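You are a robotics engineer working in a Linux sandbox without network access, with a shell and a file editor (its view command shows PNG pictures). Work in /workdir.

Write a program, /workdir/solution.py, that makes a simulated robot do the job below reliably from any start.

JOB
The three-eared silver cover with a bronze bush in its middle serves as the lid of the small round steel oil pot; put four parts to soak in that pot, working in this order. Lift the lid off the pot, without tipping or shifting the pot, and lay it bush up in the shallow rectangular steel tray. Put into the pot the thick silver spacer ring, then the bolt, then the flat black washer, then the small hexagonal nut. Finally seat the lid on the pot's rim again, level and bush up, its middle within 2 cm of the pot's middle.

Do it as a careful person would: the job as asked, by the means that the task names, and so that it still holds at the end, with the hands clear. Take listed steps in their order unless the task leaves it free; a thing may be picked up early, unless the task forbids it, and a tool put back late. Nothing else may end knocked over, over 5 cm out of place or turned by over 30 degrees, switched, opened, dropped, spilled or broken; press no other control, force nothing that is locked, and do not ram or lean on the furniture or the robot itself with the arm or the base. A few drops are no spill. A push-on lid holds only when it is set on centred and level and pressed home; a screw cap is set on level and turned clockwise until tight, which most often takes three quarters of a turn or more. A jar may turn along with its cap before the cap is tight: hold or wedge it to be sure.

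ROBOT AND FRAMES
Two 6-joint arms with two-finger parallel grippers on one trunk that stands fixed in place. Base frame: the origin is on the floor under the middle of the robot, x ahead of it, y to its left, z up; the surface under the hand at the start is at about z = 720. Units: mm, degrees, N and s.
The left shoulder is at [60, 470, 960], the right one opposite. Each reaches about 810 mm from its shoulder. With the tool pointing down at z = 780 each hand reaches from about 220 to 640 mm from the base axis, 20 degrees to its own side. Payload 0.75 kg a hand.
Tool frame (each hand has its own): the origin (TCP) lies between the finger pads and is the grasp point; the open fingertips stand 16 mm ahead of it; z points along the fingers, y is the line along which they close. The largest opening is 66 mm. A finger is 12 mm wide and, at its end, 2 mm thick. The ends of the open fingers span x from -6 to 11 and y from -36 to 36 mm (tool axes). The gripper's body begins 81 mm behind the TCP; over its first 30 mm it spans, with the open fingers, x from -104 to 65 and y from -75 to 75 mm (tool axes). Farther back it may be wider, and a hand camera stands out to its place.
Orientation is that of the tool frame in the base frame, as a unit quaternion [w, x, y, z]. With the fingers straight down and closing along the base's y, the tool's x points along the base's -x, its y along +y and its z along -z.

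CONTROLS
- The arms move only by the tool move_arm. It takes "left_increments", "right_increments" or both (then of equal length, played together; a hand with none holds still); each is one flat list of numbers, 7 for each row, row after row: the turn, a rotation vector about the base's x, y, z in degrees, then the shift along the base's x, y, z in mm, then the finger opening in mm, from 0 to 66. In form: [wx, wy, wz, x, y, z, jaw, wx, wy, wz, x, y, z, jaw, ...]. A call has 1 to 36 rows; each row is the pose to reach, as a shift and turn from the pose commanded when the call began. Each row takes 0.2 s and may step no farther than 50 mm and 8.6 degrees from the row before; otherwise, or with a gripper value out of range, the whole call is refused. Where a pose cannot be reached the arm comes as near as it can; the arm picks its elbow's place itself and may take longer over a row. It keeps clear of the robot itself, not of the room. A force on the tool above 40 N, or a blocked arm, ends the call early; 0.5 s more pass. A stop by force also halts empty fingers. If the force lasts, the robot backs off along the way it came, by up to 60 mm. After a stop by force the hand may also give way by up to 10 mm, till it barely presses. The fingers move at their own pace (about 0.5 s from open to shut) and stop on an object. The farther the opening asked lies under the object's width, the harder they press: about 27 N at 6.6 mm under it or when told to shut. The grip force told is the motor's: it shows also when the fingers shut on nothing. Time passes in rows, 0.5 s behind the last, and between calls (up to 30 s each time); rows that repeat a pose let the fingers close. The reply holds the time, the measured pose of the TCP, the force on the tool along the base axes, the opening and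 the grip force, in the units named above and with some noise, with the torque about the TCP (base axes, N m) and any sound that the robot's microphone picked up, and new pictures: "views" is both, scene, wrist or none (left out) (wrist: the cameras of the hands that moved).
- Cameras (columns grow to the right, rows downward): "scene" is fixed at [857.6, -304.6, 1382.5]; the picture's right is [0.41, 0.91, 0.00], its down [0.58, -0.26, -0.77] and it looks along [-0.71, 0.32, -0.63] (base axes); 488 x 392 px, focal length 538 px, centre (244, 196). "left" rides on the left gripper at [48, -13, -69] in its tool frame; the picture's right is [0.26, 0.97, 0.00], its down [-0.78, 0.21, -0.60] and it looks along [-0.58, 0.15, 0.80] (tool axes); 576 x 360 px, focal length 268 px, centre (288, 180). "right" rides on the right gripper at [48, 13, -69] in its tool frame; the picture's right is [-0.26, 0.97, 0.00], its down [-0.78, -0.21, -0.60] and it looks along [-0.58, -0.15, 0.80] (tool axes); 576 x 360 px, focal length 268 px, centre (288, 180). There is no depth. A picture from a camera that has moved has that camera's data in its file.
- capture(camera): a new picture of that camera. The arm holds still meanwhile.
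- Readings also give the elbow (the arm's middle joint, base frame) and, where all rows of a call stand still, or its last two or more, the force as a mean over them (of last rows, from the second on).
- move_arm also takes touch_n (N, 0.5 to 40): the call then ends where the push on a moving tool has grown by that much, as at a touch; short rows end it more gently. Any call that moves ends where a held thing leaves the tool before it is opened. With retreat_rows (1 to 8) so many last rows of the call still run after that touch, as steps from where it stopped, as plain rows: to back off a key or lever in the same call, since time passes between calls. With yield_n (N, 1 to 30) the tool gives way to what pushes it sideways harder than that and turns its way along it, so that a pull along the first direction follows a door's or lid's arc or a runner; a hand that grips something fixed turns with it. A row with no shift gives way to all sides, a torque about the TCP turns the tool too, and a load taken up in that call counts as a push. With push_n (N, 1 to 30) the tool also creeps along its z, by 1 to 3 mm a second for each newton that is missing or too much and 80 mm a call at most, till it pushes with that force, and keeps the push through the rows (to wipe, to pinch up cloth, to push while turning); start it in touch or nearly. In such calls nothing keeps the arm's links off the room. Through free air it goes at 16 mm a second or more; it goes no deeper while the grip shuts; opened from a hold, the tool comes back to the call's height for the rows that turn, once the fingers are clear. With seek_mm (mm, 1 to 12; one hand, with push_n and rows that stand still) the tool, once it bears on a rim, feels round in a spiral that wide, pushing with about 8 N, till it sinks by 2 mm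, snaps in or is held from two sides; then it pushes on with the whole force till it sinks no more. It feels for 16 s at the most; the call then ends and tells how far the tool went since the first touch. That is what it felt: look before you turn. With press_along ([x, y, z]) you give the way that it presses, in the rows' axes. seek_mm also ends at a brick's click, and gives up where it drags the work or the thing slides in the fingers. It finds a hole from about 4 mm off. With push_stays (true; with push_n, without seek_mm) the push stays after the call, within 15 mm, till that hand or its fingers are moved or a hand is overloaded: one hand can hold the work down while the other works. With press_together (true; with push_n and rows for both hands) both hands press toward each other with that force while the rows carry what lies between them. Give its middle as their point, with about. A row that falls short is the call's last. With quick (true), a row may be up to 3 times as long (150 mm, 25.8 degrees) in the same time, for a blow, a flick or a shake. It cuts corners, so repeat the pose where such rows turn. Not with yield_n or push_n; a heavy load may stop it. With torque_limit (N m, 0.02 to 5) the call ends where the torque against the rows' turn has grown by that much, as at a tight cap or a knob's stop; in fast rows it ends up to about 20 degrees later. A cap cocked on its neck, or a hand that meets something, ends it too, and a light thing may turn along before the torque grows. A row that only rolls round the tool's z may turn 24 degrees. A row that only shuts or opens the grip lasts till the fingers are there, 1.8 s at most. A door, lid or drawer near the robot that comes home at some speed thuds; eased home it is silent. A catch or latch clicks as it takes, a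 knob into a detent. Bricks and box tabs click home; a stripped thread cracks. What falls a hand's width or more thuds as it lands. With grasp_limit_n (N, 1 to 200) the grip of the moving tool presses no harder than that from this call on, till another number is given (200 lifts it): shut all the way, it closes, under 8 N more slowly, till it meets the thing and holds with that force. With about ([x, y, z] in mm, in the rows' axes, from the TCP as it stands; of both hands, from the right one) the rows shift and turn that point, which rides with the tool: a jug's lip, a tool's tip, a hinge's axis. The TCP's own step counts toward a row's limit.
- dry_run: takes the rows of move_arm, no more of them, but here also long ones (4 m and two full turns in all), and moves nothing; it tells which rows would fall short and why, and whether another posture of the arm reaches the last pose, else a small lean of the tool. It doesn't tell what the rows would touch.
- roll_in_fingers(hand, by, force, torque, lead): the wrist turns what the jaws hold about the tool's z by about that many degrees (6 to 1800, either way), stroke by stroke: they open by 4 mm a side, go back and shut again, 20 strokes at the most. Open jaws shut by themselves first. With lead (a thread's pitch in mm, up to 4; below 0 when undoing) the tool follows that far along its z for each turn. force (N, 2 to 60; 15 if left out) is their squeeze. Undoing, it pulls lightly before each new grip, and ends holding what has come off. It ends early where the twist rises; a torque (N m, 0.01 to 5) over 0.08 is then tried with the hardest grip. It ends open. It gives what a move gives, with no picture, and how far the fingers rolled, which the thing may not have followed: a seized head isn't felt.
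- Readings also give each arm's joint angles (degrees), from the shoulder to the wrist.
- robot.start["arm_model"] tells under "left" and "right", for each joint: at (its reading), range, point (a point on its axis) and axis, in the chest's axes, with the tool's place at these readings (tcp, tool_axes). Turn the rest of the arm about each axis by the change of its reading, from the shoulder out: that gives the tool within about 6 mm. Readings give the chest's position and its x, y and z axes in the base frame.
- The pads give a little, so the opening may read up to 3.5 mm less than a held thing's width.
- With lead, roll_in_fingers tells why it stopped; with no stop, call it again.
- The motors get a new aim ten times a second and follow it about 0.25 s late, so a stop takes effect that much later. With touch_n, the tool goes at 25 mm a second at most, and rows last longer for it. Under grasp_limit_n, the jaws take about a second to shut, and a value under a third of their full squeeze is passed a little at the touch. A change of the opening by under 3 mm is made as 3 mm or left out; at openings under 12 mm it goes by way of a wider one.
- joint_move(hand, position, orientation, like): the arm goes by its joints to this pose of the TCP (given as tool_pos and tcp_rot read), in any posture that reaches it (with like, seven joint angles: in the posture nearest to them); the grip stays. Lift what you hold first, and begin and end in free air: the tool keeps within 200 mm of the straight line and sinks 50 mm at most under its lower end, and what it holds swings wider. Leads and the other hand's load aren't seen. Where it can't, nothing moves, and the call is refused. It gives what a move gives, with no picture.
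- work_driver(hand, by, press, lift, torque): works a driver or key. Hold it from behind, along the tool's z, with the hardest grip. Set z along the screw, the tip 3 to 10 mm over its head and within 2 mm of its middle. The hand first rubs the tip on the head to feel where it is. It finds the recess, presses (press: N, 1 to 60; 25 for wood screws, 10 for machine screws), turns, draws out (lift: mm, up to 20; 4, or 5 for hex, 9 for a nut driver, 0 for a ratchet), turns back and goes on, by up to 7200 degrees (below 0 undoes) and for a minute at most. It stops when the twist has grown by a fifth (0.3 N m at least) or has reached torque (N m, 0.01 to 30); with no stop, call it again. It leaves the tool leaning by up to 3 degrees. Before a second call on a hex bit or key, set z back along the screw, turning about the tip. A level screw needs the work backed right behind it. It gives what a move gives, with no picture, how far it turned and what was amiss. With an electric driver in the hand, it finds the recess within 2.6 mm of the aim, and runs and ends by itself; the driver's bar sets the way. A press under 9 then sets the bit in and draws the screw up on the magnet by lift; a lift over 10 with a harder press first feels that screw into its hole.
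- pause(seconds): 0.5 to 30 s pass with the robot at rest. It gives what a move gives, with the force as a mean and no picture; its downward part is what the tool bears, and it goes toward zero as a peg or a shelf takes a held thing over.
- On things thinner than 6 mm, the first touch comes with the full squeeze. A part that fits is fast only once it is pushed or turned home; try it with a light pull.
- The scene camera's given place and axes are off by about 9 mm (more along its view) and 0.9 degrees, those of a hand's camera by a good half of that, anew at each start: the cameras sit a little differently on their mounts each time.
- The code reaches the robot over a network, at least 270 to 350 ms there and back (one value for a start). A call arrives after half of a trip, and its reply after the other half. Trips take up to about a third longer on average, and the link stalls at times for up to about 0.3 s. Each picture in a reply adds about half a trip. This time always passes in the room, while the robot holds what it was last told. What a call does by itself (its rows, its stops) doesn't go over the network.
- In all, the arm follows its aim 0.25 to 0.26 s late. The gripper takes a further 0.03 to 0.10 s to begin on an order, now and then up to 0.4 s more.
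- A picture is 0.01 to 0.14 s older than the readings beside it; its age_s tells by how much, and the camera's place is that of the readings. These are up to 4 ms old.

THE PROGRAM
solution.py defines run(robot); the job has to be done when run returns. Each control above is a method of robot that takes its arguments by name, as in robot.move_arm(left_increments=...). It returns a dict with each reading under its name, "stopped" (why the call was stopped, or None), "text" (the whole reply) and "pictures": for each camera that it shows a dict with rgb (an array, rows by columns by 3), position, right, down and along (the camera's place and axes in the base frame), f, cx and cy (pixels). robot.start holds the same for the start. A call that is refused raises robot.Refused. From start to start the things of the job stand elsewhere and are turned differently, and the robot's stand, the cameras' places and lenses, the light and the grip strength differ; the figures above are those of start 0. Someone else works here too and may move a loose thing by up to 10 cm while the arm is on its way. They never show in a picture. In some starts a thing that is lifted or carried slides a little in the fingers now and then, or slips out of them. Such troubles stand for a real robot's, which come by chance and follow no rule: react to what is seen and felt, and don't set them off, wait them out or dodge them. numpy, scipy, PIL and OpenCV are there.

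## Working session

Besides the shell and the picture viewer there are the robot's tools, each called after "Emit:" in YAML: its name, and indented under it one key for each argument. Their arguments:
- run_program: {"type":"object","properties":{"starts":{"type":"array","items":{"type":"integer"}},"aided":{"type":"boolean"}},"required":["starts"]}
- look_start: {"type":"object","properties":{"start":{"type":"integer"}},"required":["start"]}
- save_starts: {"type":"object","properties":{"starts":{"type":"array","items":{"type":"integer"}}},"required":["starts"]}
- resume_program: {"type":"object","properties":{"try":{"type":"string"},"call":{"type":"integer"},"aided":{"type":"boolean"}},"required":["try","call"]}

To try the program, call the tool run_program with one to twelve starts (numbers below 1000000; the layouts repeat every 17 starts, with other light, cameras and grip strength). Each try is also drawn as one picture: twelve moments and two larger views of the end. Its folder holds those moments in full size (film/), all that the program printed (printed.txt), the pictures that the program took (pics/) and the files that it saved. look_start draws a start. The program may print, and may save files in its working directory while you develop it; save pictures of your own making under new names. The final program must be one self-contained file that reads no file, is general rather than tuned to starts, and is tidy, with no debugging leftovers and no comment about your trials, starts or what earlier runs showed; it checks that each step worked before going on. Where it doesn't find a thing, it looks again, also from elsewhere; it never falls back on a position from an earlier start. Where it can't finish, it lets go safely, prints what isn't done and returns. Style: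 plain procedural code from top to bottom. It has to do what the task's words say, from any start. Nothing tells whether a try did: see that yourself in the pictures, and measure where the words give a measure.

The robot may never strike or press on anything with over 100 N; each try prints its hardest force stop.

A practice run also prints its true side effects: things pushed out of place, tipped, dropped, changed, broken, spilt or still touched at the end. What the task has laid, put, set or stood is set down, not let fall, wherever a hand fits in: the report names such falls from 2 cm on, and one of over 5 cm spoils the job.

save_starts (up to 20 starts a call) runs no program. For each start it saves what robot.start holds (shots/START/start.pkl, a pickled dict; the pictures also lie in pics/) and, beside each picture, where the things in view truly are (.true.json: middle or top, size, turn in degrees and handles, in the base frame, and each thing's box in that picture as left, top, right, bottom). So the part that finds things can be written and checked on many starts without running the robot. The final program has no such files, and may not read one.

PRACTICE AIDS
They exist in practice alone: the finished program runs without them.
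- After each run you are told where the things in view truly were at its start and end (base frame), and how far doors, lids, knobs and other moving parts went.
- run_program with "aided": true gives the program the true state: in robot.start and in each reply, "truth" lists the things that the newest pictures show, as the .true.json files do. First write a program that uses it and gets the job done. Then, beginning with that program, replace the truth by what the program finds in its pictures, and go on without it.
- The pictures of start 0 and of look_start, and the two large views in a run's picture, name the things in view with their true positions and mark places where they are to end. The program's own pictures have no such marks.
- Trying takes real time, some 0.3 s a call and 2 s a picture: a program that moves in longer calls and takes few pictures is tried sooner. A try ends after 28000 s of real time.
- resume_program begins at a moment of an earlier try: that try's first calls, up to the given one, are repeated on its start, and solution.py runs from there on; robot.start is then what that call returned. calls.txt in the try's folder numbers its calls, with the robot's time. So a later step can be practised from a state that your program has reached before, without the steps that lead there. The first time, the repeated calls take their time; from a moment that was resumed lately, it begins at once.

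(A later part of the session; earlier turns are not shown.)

```bash
cd /workdir && cat dev/p1_arm.py
```

```text
from types import SimpleNamespace

import cv2
import numpy as np
from scipy.fft import fft2, ifft2, next_fast_len
from scipy.spatial import cKDTree
from scipy.spatial.distance import cdist
from scipy.spatial.transform import Rotation

HANDS = ("left", "right")
JOINTS = [0, 1, 3, 4, 5, 6]     # the readings list a seventh joint that never moves
TIP = np.array([3.5, 0.0, 15.5])    # middle of the fingertips' ends, tool frame
OPEN = 66.0
BENCH = 720.0   # roughly; it is measured in the pictures
LONGEST = 594.0     # farthest that the wrist is sent from the shoulder
DOWN = np.diag([-1.0, 1, -1])
UP = np.array([0.0, 0, 1, 0, 0, 0])

state = SimpleNamespace()


# ---------------------------------------------------------------- kinematics

def turn(degrees):
    """Rotation matrices from rotation vectors in degrees."""
    return Rotation.from_rotvec(degrees, degrees=True).as_matrix()


def turn_between(start, end):
    return Rotation.from_matrix(end @ start.T).as_rotvec(degrees=True)


def tool_axes(yaw, tilt=0.0, lean=0.0):
    """Fingers down, camera facing yaw; tilt swings the tips forward, lean to the left."""
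    angles = np.stack(np.broadcast_arrays(yaw, np.negative(tilt), lean), -1)
    return Rotation.from_euler("ZYX", angles, degrees=True).as_matrix() @ DOWN


def forward(hand, angles):
    """Fingertip place, tool axes, and each joint's point and axis, for one or many postures."""
    arm = state.arms[hand]
    angles = np.asarray(angles, float)
    rot = np.broadcast_to(np.eye(3), angles.shape[:-1] + (3, 3))
    shift = np.zeros(angles.shape[:-1] + (3,))
    points, axes = [], []
    for j in range(6):
        point = rot @ arm.points[j] + shift
        points.append(point)
        axes.append(rot @ arm.axes[j])
        rot = rot @ turn((angles[..., j, None] - arm.at[j]) * arm.axes[j])
        shift = point - rot @ arm.points[j]
    return rot @ arm.tip + shift, rot @ arm.tool, np.stack(points, -2), np.stack(axes, -2)


def inverse(hand, tips, axes):
    """Postures (elbow up, wrist unflipped) for many poses, and which of them were reached."""
    tips, axes = np.atleast_2d(tips), np.reshape(axes, (-1, 3, 3))
    arm = state.arms[hand]
    side = arm.axes[0][2]
    out = tips - 215 * axes[:, :, 2] - arm.points[1]
    bearing = np.degrees(np.arctan2(out[:, 1], out[:, 0]))
    facing = np.degrees(np.arctan2(-axes[:, 0, 1], axes[:, 1, 1]))
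    angles = np.tile([0.0, 20, 90, 0, 70, 0], (len(tips), 1))
    angles[:, 0] = side * bearing
    angles[:, 5] = side * wrap(bearing - facing)
    for _ in range(20):
        at, rot, points, pivots = forward(hand, angles)
        twist = Rotation.from_matrix(axes @ rot.transpose(0, 2, 1)).as_rotvec()
        error = np.hstack([tips - at, 200 * twist])
        if np.abs(error).max() < 0.02:
            break
        jac = np.concatenate([np.cross(pivots, at[:, None] - points), 200 * pivots], 2)
        normal = jac @ jac.transpose(0, 2, 1) + 50 * np.eye(6)
        step = np.degrees(np.linalg.solve(normal, jac @ error[..., None])[..., 0])
        angles += step * np.minimum(1, 25 / np.abs(step).max(1, keepdims=True).clip(1e-9))
    return angles, np.abs(error).max(1) < 0.5


def wrap(degrees):
    return (degrees + 180) % 360 - 180


def strain(hand, poses):
    """How awkward each pose is for the arm; endless where it has no room left in a joint."""
    angles, reached = inverse(hand, poses[:, :3], tool_axes(*poses[:, 3:].T))
    low, high = [-170, -95, 25, -75, 14, -160], [170, 66, 165, 75, 118, 160]
    _, _, elbow, forearm, wrist, roll = angles.T
    cost = (np.maximum(50 - elbow, 0) / 12) ** 2 + (np.maximum(35 - wrist, 0) / 12) ** 2
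    cost += (forearm / 50) ** 2 + (roll / 90) ** 2
    return np.where(reached & np.all((angles > low) & (angles < high), 1), cost, np.inf)


def gravity_torque(points, axes, tip):
    """Rough torque of the arm's own weight about each joint (N m)."""
    ends = np.concatenate([points[..., 1:, :], tip[..., None, :]], -2)
    middles = (ends[..., :-1, :] + ends[..., 1:, :]) / 2
    weights = np.triu(np.tile([7.8, 3.4, 3.9, 1.2, 7.8], (6, 1)), -1)
    levers = (middles[..., None, :, :] - points[..., None, :]) / 1000
    return np.einsum("jk,...jki,...ji->...j", weights, np.cross(levers, [0, 0, -1]), axes)


def correction(errors, points, axes, torque):
    """Turn and shift that carry a pose as it is read into the pose as it truly is."""
    offsets = errors[:6] + torque * np.array([0, errors[6], errors[7], 0, 0, 0])
    rot = np.broadcast_to(np.eye(3), points.shape[:-2] + (3, 3))
    shift = np.zeros(points.shape[:-2] + (3,))
    for j in range(5, -1, -1):
        step = turn(axes[..., j, :] * offsets[..., j, None])
        pivot = points[..., j, :]
        shift = pivot + np.einsum("...ij,...j->...i", step, shift - pivot)
        rot = step @ rot
    return rot, shift


def correction_at(hand, angles):
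    tip, _, points, axes = forward(hand, angles)
    return correction(state.errors[hand], points, axes, gravity_torque(points, axes, tip))


def read_pose(hand):
    """TCP and tool axes as the motors tell them."""
    w, x, y, z = state.reply[hand + "_tcp_rot"]
    return np.array(state.reply[hand + "_tool_pos"], float), Rotation.from_quat([x, y, z, w]).as_matrix()


def read_angles(hand):
    return np.array(state.reply[hand + "_joint angles"], float)[JOINTS]


def true_pose(hand):
    """Fingertip place and tool axes after calibration."""
    tcp, axes = read_pose(hand)
    rot, shift = correction_at(hand, read_angles(hand))
    return rot @ (tcp + axes @ TIP) + shift, rot @ axes


def pose_now(hand):
    """The true pose as fingertip x, y, z, then yaw, tilt, lean."""
    tip, axes = true_pose(hand)
    yaw, pitch, lean = Rotation.from_matrix(axes @ DOWN).as_euler("ZYX", degrees=True)
    aim = state.aim[hand][3]
    return np.r_[tip, aim + wrap(yaw - aim), -pitch, lean]


def as_read(hand, tips, axes):
    """The TCP poses that the motors must show for the fingertips to be truly there."""
    angles, _ = inverse(hand, tips, axes)
    rot, shift = correction_at(hand, angles - state.errors[hand][:6])
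    back = rot.transpose(0, 2, 1)
    axes = back @ axes
    return np.einsum("nij,nj->ni", back, tips - shift) - axes @ TIP, axes


# -------------------------------------------------------------------- motion

def begin(robot):
    start = robot.start
    state.robot, state.reply = robot, start
    chest, chest_axes = np.array(start["chest position"]), np.array(start["chest axes"])
    state.arms = {}
    for hand in HANDS:
        model = start["arm_model"][hand]
        axes = np.array(model["axis"])[JOINTS] @ chest_axes
        tool = Rotation.from_matrix((np.array(model["tool_axes"]) @ chest_axes).T).as_matrix()
        state.arms[hand] = SimpleNamespace(
            at=np.array(model["at"])[JOINTS], tool=tool,
            points=np.array(model["point"])[JOINTS] @ chest_axes + chest,
            axes=axes / np.linalg.norm(axes, axis=1, keepdims=True),
            tip=np.array(model["tcp"]) @ chest_axes + chest + tool @ TIP)
    state.errors = {hand: np.zeros(14) for hand in HANDS}
    state.command = {hand: read_pose(hand) for hand in HANDS}
    state.aim = {hand: np.r_[true_pose(hand)[0], 0, 0, 0] for hand in HANDS}
    state.jaw = {hand: OPEN for hand in HANDS}
    state.lag = {hand: np.zeros(6) for hand in HANDS}
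    state.views, state.calibrated = [], False


def rows_for(hand, tcps, axes):
    tcp, rot = state.command[hand]
    return [float(value) for place, frame in zip(tcps, axes)
            for value in (*turn_between(rot, frame), *(place - tcp), state.jaw[hand])]


def send(hand, tcps, axes, **options):
    """One call of move_arm; False if the arm was stopped or fell short."""
    rows = {hand + "_increments": rows_for(hand, tcps, axes)}
    state.reply = state.robot.move_arm(**rows, **options)
    whole = not state.reply["stopped"] and "as far as the arm can" not in state.reply["text"]
    state.command[hand] = (tcps[-1], axes[-1]) if whole else read_pose(hand)
    return whole


def within_reach(hand, pose):
    """The pose, drawn toward the shoulder if the arm would have to stretch out fully for it."""
    out = pose[:3] - 215 * tool_axes(*pose[3:])[:, 2] - state.arms[hand].points[1]
    spare = np.sqrt(max(LONGEST ** 2 - out[2] ** 2, 1.0)) / np.hypot(*out[:2])
    return pose - np.r_[out[:2] * max(1 - spare, 0), 0, 0, 0, 0]


def way_to(hand, poses, step, lag):
    """Read poses, one for each row, from the present aim through the given poses, easing into each."""
    last, line = state.aim[hand], []
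    for pose in poses:
        change = pose - last
        count = int(1.5 * max(np.linalg.norm(change[:3]) / step, np.linalg.norm(change[3:]) / 8)) + 1
        line += [within_reach(hand, last + change * np.sin(np.pi / 2 * (i + 1) / count) ** 2) for i in range(count)]
        last = pose
    line = np.array(line)
    tcps, axes = as_read(hand, line[:, :3], tool_axes(*line[:, 3:].T))
    way, (tcp, rot) = [], state.command[hand]
    for place, frame in zip(tcps + lag[:3], turn(lag[3:]) @ axes):
        twist = turn_between(rot, frame)
        count = int(max(np.linalg.norm(place - tcp) / 48, np.linalg.norm(twist) / 8.5)) + 1
        way += [(tcp + (place - tcp) * i / count, turn(twist * i / count) @ rot) for i in range(1, count + 1)]
        tcp, rot = place, frame
    return way


def follow(hand, poses, step, lag=np.zeros(6), rest=1):
    """Go through poses (fingertip x, y, z, then yaw, tilt, lean); False if that was cut short."""
    way = way_to(hand, poses, step, lag)
    way += [way[-1]] * rest
    state.aim[hand] = within_reach(hand, poses[-1])
    for i in range(0, len(way), 20):
        if not send(hand, *zip(*way[i:i + 20])):
            state.aim[hand] = pose_now(hand)
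            return False
    return True


def move(hand, *poses, step=32.0, rest=1):
    """A move through free air. After a stop it goes on more slowly and a little higher."""
    poses = [np.array(pose, float) for pose in poses]
    for attempt in range(3):
        if follow(hand, poses, step / (1 + attempt), rest=rest):
            return
        poses = [state.aim[hand] + 15 * UP, poses[-1]]
    raise RuntimeError(f"the {hand} arm is stopped on its way")


def lag_now(hand):
    """Shift and turn by which the soft joints stay behind their command."""
    (tcp, axes), (sent_tcp, sent_axes) = read_pose(hand), state.command[hand]
    return np.r_[sent_tcp - tcp, turn_between(axes, sent_axes)]


def sink_to(hand, pose):
    """Start a descent in free air and learn how far the arm trails on it."""
    move(hand, pose, step=12, rest=2)
    state.lag[hand] = lag_now(hand)


def lower(hand, pose):
    """Go on down, asking for as much more as the arm trails. Returns how far above the pose it stays."""
    whole = follow(hand, [pose], 7, state.lag[hand], rest=2)
    short = true_pose(hand)[0][2] - pose[2]
    if whole and short < 1.5:
        state.lag[hand] = lag_now(hand)
    return short


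def rise(hand, by):
    """Go straight up from a descent; the arm now trails the other way."""
    follow(hand, [pose_now(hand) + by * UP], 9, -state.lag[hand])


def set_jaw(hand, opening):
    state.jaw[hand] = float(opening)
    tcp, axes = state.command[hand]
    send(hand, [tcp] * 3, [axes] * 3)


def look(hand):
    """Take a picture with a hand's camera and keep it with the arm's posture."""
    picture = state.robot.capture(camera=hand)["pictures"][hand]
    frame = np.array([picture["right"], picture["down"], picture["along"]], float).T
    view = SimpleNamespace(
        hand=hand, rgb=np.ascontiguousarray(picture["rgb"]), f=picture["f"],
        centre=np.array([picture["cx"], picture["cy"]]) - 0.5,
        read_place=np.array(picture["position"], float), read_axes=Rotation.from_matrix(frame).as_matrix(),
        angles=read_angles(hand), read_tool=read_pose(hand), width=state.reply[hand + "_gripper_width"])
    view.shade = shades(view.rgb)
    place_camera(view)
    state.views.append(view)
    return view
```

```bash
cd /workdir && cat dev/p2_cal.py dev/p3_see.py
```

```text
# ------------------------------------------------------------------- cameras

# a finger's corners when the jaws are shut, tool frame
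FINGER = np.array([[8, 0, 15.5], [-1, 0, 15.5], [8, 1.5, 15.5], [-1, 1.5, 15.5], [19.5, 25, -30], [-21, 25, -30],
                   [29, 29, -46], [30, 29, -55], [-30, 29, -55], [30, 3, -55], [-30, 3, -55], [29, 3, -46]])


def shades(rgb):
    """Log brightness and goldness of a picture, with the camera's colour cast taken out."""
    light = np.log(cv2.GaussianBlur(rgb.astype(np.float32), (0, 0), 0.6) + 20)
    light -= np.median(light[:120], (0, 1))
    red, green, blue = light.transpose(2, 0, 1)
    return np.dstack([light.mean(2), np.clip(2.5 * (np.minimum(red, green + 0.1) - blue), 0, 1)])


def place_camera(view):
    """Give a view its camera's calibrated place and axes."""
    errors = state.errors[view.hand]
    rot, shift = correction_at(view.hand, view.angles)
    view.place = rot @ (view.read_place + view.read_axes @ errors[8:11]) + shift
    view.axes = rot @ view.read_axes @ turn(errors[11:14])
    tcp, axes = view.read_tool
    view.tcp, view.tool = rot @ tcp + shift, rot @ axes
    view.open = np.ones(view.rgb.shape[:2], np.uint8)
    for side in (-1, 1):
        corners = (FINGER + [0, view.width / 2, 0]) * [1, side, 1]
        hide(view, view.tcp + corners @ view.tool.T, 16 if state.calibrated else 36)


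def hide(view, corners, margin):
    """Mark the part of a picture that a convex body with these corners covers."""
    outline = cv2.convexHull(pixels(view, corners).clip(-9000, 9000).astype(np.int32))
    cv2.fillConvexPoly(view.open, outline, 0)
    cv2.polylines(view.open, [outline], True, 0, margin)


def pixels(view, points):
    local = (points - view.place) @ view.axes
    return local[..., :2] / np.maximum(local[..., 2:], 2.0) * view.f + view.centre


def from_above(view, image, xs, ys, z):
    """An image of a view resampled on a level plane (rows along x), and where that is really seen."""
    grid = np.stack(np.meshgrid(xs, ys, [z], indexing="ij"), -1)[:, :, 0]
    where = pixels(view, grid).astype(np.float32)
    seen = cv2.remap(view.open, where, None, cv2.INTER_NEAREST)
    return cv2.remap(image, where, None, cv2.INTER_CUBIC, borderMode=cv2.BORDER_REPLICATE), seen


def landmarks(view):
    """Distinct spots of a picture: rays in the camera's axes, rough places, and descriptors."""
    xs, ys, z = np.arange(190.0, 760), np.arange(-520.0, 520), BENCH + 20
    grey = cv2.cvtColor(view.rgb, cv2.COLOR_RGB2GRAY)
    grey = cv2.convertScaleAbs(grey, alpha=130 / np.median(grey[view.open > 0]))
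    top, seen = from_above(view, grey, xs, ys, z)
    sift = cv2.SIFT_create(1500, contrastThreshold=0.015, enable_precise_upscale=True)
    spots = sift.detect(top, cv2.erode(seen, np.ones((11, 11), np.uint8)))
    spots = list({spot.pt: spot for spot in spots if spot.size < 20}.values())
    if not spots:
        return np.zeros((0, 3)), np.zeros((0, 3)), np.zeros((0, 128), np.float32)
    for spot in spots:
        spot.angle = 0
    spots, descriptors = sift.compute(top, spots)
    places = np.array([[xs[0] + spot.pt[1], ys[0] + spot.pt[0], z] for spot in spots])
    rays = (places - view.place) @ view.axes
    rays /= np.linalg.norm(rays, axis=1, keepdims=True)
    descriptors /= np.linalg.norm(descriptors, axis=1, keepdims=True)
    return rays, places, descriptors


def pair_landmarks(views):
    """The same spot in two pictures: the views' numbers and the two rays, for each such pair."""
    marks = [landmarks(view) for view in views]
    pairs = []
    for i, (rays, places, descriptors) in enumerate(marks):
        for j, (other_rays, other_places, other_descriptors) in enumerate(marks[:i]):
            if min(len(rays), len(other_rays)) < 2:
                continue
            unlike = np.sqrt(np.maximum(2 - 2 * descriptors @ other_descriptors.T, 0))
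            unlike[cdist(places, other_places) > 90] = 2
            best, (first, second) = unlike.argmin(1), np.partition(unlike, 1, axis=1)[:, :2].T
            good = (first < 0.7 * np.minimum(second, 0.75)) & (unlike.argmin(0)[best] == np.arange(len(best)))
            pairs += [(i, j, *rays[k], *other_rays[best[k]]) for k in np.flatnonzero(good)]
    return np.array(pairs).reshape(-1, 8)


def calibrate(views):
    """Fit joint offsets, sag and camera mounts so that rays to the same spot meet."""
    pairs = pair_landmarks(views)
    first, second = pairs[:, :2].T.astype(int)
    groups = []
    for hand in HANDS:
        own = [i for i, view in enumerate(views) if view.hand == hand]
        tip, _, points, axes = forward(hand, [views[i].angles for i in own])
        groups.append((own, points, axes, gravity_torque(points, axes, tip),
                       np.array([views[i].read_place for i in own]), np.array([views[i].read_axes for i in own])))
    spread = np.tile([2.5, 1.0, 1.5, 4, 2, 2.5, 0.05, 0.1, 4, 4, 8, 0.5, 0.5, 0.5], 2)

    def misses(errors):
        places, frames = np.zeros((len(views), 3)), np.zeros((len(views), 3, 3))
        for own_errors, (own, points, axes, torque, read_places, read_axes) in zip(errors.reshape(2, -1), groups):
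            rot, shift = correction(own_errors, points, axes, torque)
            places[own] = np.einsum("nij,nj->ni", rot, read_places + read_axes @ own_errors[8:11]) + shift
            frames[own] = rot @ read_axes @ turn(own_errors[11:14])
        ray = np.einsum("nij,nj->ni", frames[first], pairs[:, 2:5])
        other = np.einsum("nij,nj->ni", frames[second], pairs[:, 5:8])
        base = places[second] - places[first]
        normal, other_normal = np.cross(base, ray), np.cross(base, other)
        return views[0].f * (normal * other).sum(1) / np.sqrt((normal ** 2 + other_normal ** 2).sum(1))

    errors = np.concatenate([state.errors[hand] for hand in HANDS])
    for scale in np.geomspace(3 if state.calibrated else 20, 0.5, 16):
        miss = misses(errors)
        weight = 0.6 * (scale / (scale ** 2 + miss ** 2) if state.calibrated else 1 / np.hypot(scale, miss))
        jac = np.stack([(misses(errors + 1e-4 * step) - miss) / 1e-4 for step in np.eye(len(errors))], 1)
        errors = errors - np.linalg.lstsq(np.vstack([jac * weight[:, None], np.diag(1 / spread)]),
                                          np.r_[miss * weight, errors / spread], rcond=None)[0]
    state.errors = dict(zip(HANDS, errors.reshape(2, -1)))
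    state.calibrated = True
    for view in state.views:
        place_camera(view)
    return misses(errors)


# ------------------------------------------------------------ finding things
#
# Pictures are laid over each other on a level plane. Edges that truly lie at that height
# add up and are compared with a thing's outlines. An outline is a signed distance function
# of points in the plane, written as complex numbers x + iy.

def disc(radius):
    return lambda p: abs(p) - radius


def hexagon(across):
    return lambda p: np.max([(p * np.exp(1j * np.pi * k / 3)).real for k in range(6)], 0) - across / 2


def box(length, width, middle=0.0):
    return lambda p: np.maximum(abs((p - middle).real) - length / 2, abs((p - middle).imag) - width / 2)


def bolt_shape(p):
    return np.minimum(box(60, 12)(p), box(10, 21, -26)(p))


def kind(outline, top, height, reach, enough, marks, turns=(0,), grain=1.0):
    """A thing's outline and top; the height, reach and least score of its marks; the turns and grain to try."""
    return SimpleNamespace(outline=outline, top=top, height=height, reach=reach, enough=enough, marks=marks,
                           turns=np.array(turns, float), grain=grain)


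# "dark" and "bright" tell how the inside differs, "edge" is either, "plain" has no edges, "busy" has many inside
KINDS = {
    "lid": kind(disc(50), 31, 31, 18, 0.45, [("dark", disc(10.5)), ("edge", disc(14)), ("gold", disc(12.2))]),
    "pot": kind(disc(40), 50, 50, 44, 0.4, [("edge", disc(39))]),
    "tray": kind(box(170, 210), 25, 25, 145, 0.43,
                 [("edge", box(168, 4, 103j)), ("edge", box(168, 4, -103j)),
                  ("edge", box(4, 208, 83)), ("edge", box(4, 208, -83))], range(0, 180, 3), 2.0),
    "spacer": kind(disc(21), 16, 16, 25, 0.57, [("dark", disc(9)), ("edge", disc(21)), ("plain", disc(15))]),
    "bolt": kind(bolt_shape, 17, 8, 44, 0.41,
                 [("busy", bolt_shape), ("bright", box(52, 5, 3)), ("dark", lambda p: bolt_shape(p) - 3)],
                 range(0, 360, 6)),
    "washer": kind(disc(12.5), 3, 2.5, 20, 0.55, [("bright", disc(9.3)), ("dark", disc(12.5)), ("plain", disc(4))]),
    "nut": kind(disc(9.5), 8, 7, 22, 0.56, [("dark", disc(4.2)), ("bright", hexagon(15)), ("plain", disc(17))],
                range(0, 60, 10)),
}


def edges(view, xs, ys, z):
    """A view on a level plane: its edges (pointing to the brighter side, at most 1 long), goldness, what is seen."""
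    top, seen = from_above(view, view.shade, xs, ys, z)
    grey = np.ascontiguousarray(top[..., 0])
    slope = (cv2.Scharr(grey, -1, 0, 1) + 1j * cv2.Scharr(grey, -1, 1, 0)) / 32
    return seen * slope / np.hypot(abs(slope), 0.03), top[..., 1], seen


def layer(views, xs, ys, z):
    """What the views agree on at height z: signed edges, unsigned edges, edge strength, goldness."""
    total, weights = np.zeros((4, len(xs), len(ys)), np.complex64), np.zeros((len(xs), len(ys)), np.float32)
    for view in views:
        signed, gold, seen = edges(view, xs, ys, z)
        above = view.place[2] - z
        square = (xs[:, None] - view.place[0]) ** 2 + (ys - view.place[1]) ** 2 + above ** 2
        weight = (seen * (250 * max(above, 0) / square) ** 2).astype(np.float32)
        total += weight * np.array([signed, signed ** 2, abs(signed) ** 2, gold])
        weights += weight
    return total / (weights + 0.02)


def stencil(mark, outline, points):
    """The layer channel that shows a mark, and the weights that measure it."""
    distance = outline(points)
    band = np.exp(-(distance / abs(points[0, 1] - points[0, 0])) ** 2)
    normal = np.gradient(distance, axis=0) + 1j * np.gradient(distance, axis=1)
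    normal /= abs(normal) + 1e-9
    if mark == "busy":
        inside, outside = (distance < 0) & (distance > -5), (distance > 0) & (distance < 5)
        return 2, (1.5 * (inside / inside.sum() - outside / outside.sum())).astype(np.complex64)
    channel, pattern = {"dark": (0, normal), "bright": (0, -normal), "edge": (1, normal ** 2),
                        "plain": (2, 1), "gold": (3, 1)}[mark]
    return channel, (band * pattern / band.sum()).astype(np.complex64)


def likeness(name, views, xs, ys, base, turns):
    """For each place of a grid: how much it looks like the thing standing at height base, and its best turn."""
    model = KINDS[name]
    count = int(model.reach / model.grain)
    ticks = np.arange(-count, count + 1) * model.grain
    wide = [axis[0] + np.arange(-count, len(axis) + count) * model.grain for axis in (xs, ys)]
    size = [next_fast_len(len(axis)) for axis in wide]
    spectra = fft2(layer(views, *wide, base + model.height), size)
    best, best_turn = np.zeros((len(xs), len(ys))), np.zeros((len(xs), len(ys)))
    for yaw in turns:
        points = (ticks[:, None] + 1j * ticks) * np.exp(-1j * np.radians(yaw))
        score = 1.0
        for mark, outline in model.marks:
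            channel, weights = stencil(mark, outline, points)
            answer = ifft2(spectra[channel] * fft2(weights, size).conj()).real[:len(xs), :len(ys)]
            score = score * np.clip(1 - answer if mark == "plain" else answer, 0, 1)
        best_turn[score > best] = yaw
        best = np.maximum(best, score)
    return best ** (1 / len(model.marks)), best_turn


def summit(values, ticks):
    """Where evenly spaced values peak, between the ticks."""
    i = int(np.argmax(values))
    if not 0 < i < len(values) - 1:
        return ticks[i]
    before, top, after = values[i - 1:i + 2]
    return ticks[i] + (ticks[1] - ticks[0]) * (after - before) / (4 * top - 2 * before - 2 * after + 1e-12)


def best_match(name, views, near, within, base, turns, allowed=None):
    ticks = np.arange(-within, within + 0.1, KINDS[name].grain)
    xs, ys = near[0] + ticks, near[1] + ticks
    xs = xs[xs > 170]
    score, yaws = likeness(name, views, xs, ys, base, turns)
    if allowed:
        score = score * allowed(xs[:, None] + 1j * ys)
    i, j = np.unravel_index(score.argmax(), score.shape)
    place = np.array([summit(score[:, j], xs), summit(score[i], ys), base])
    return SimpleNamespace(name=name, place=place, yaw=yaws[i, j], score=score[i, j])


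def at_best_height(thing, views, span):
    """The thing with the height at which the views agree best."""
    bases = thing.place[2] + np.arange(-span, span + 0.1, 1.5)
    scores = [best_match(thing.name, views, thing.place, 3 + span // 2, base, [thing.yaw]).score for base in bases]
    return best_match(thing.name, views, thing.place, 3 + span // 2, summit(scores, bases), [thing.yaw])


def find(name, views, near, within, base, allowed=None):
    """The thing, standing at height base within a square round a place, or None."""
    turns = KINDS[name].turns
    thing = best_match(name, views, near, within, base, turns, allowed)
    if len(turns) > 1:
        thing = best_match(name, views, thing.place, 4, base, thing.yaw + turns[1] * np.linspace(-1, 1, 9))
    return thing if thing.score > KINDS[name].enough else None
```

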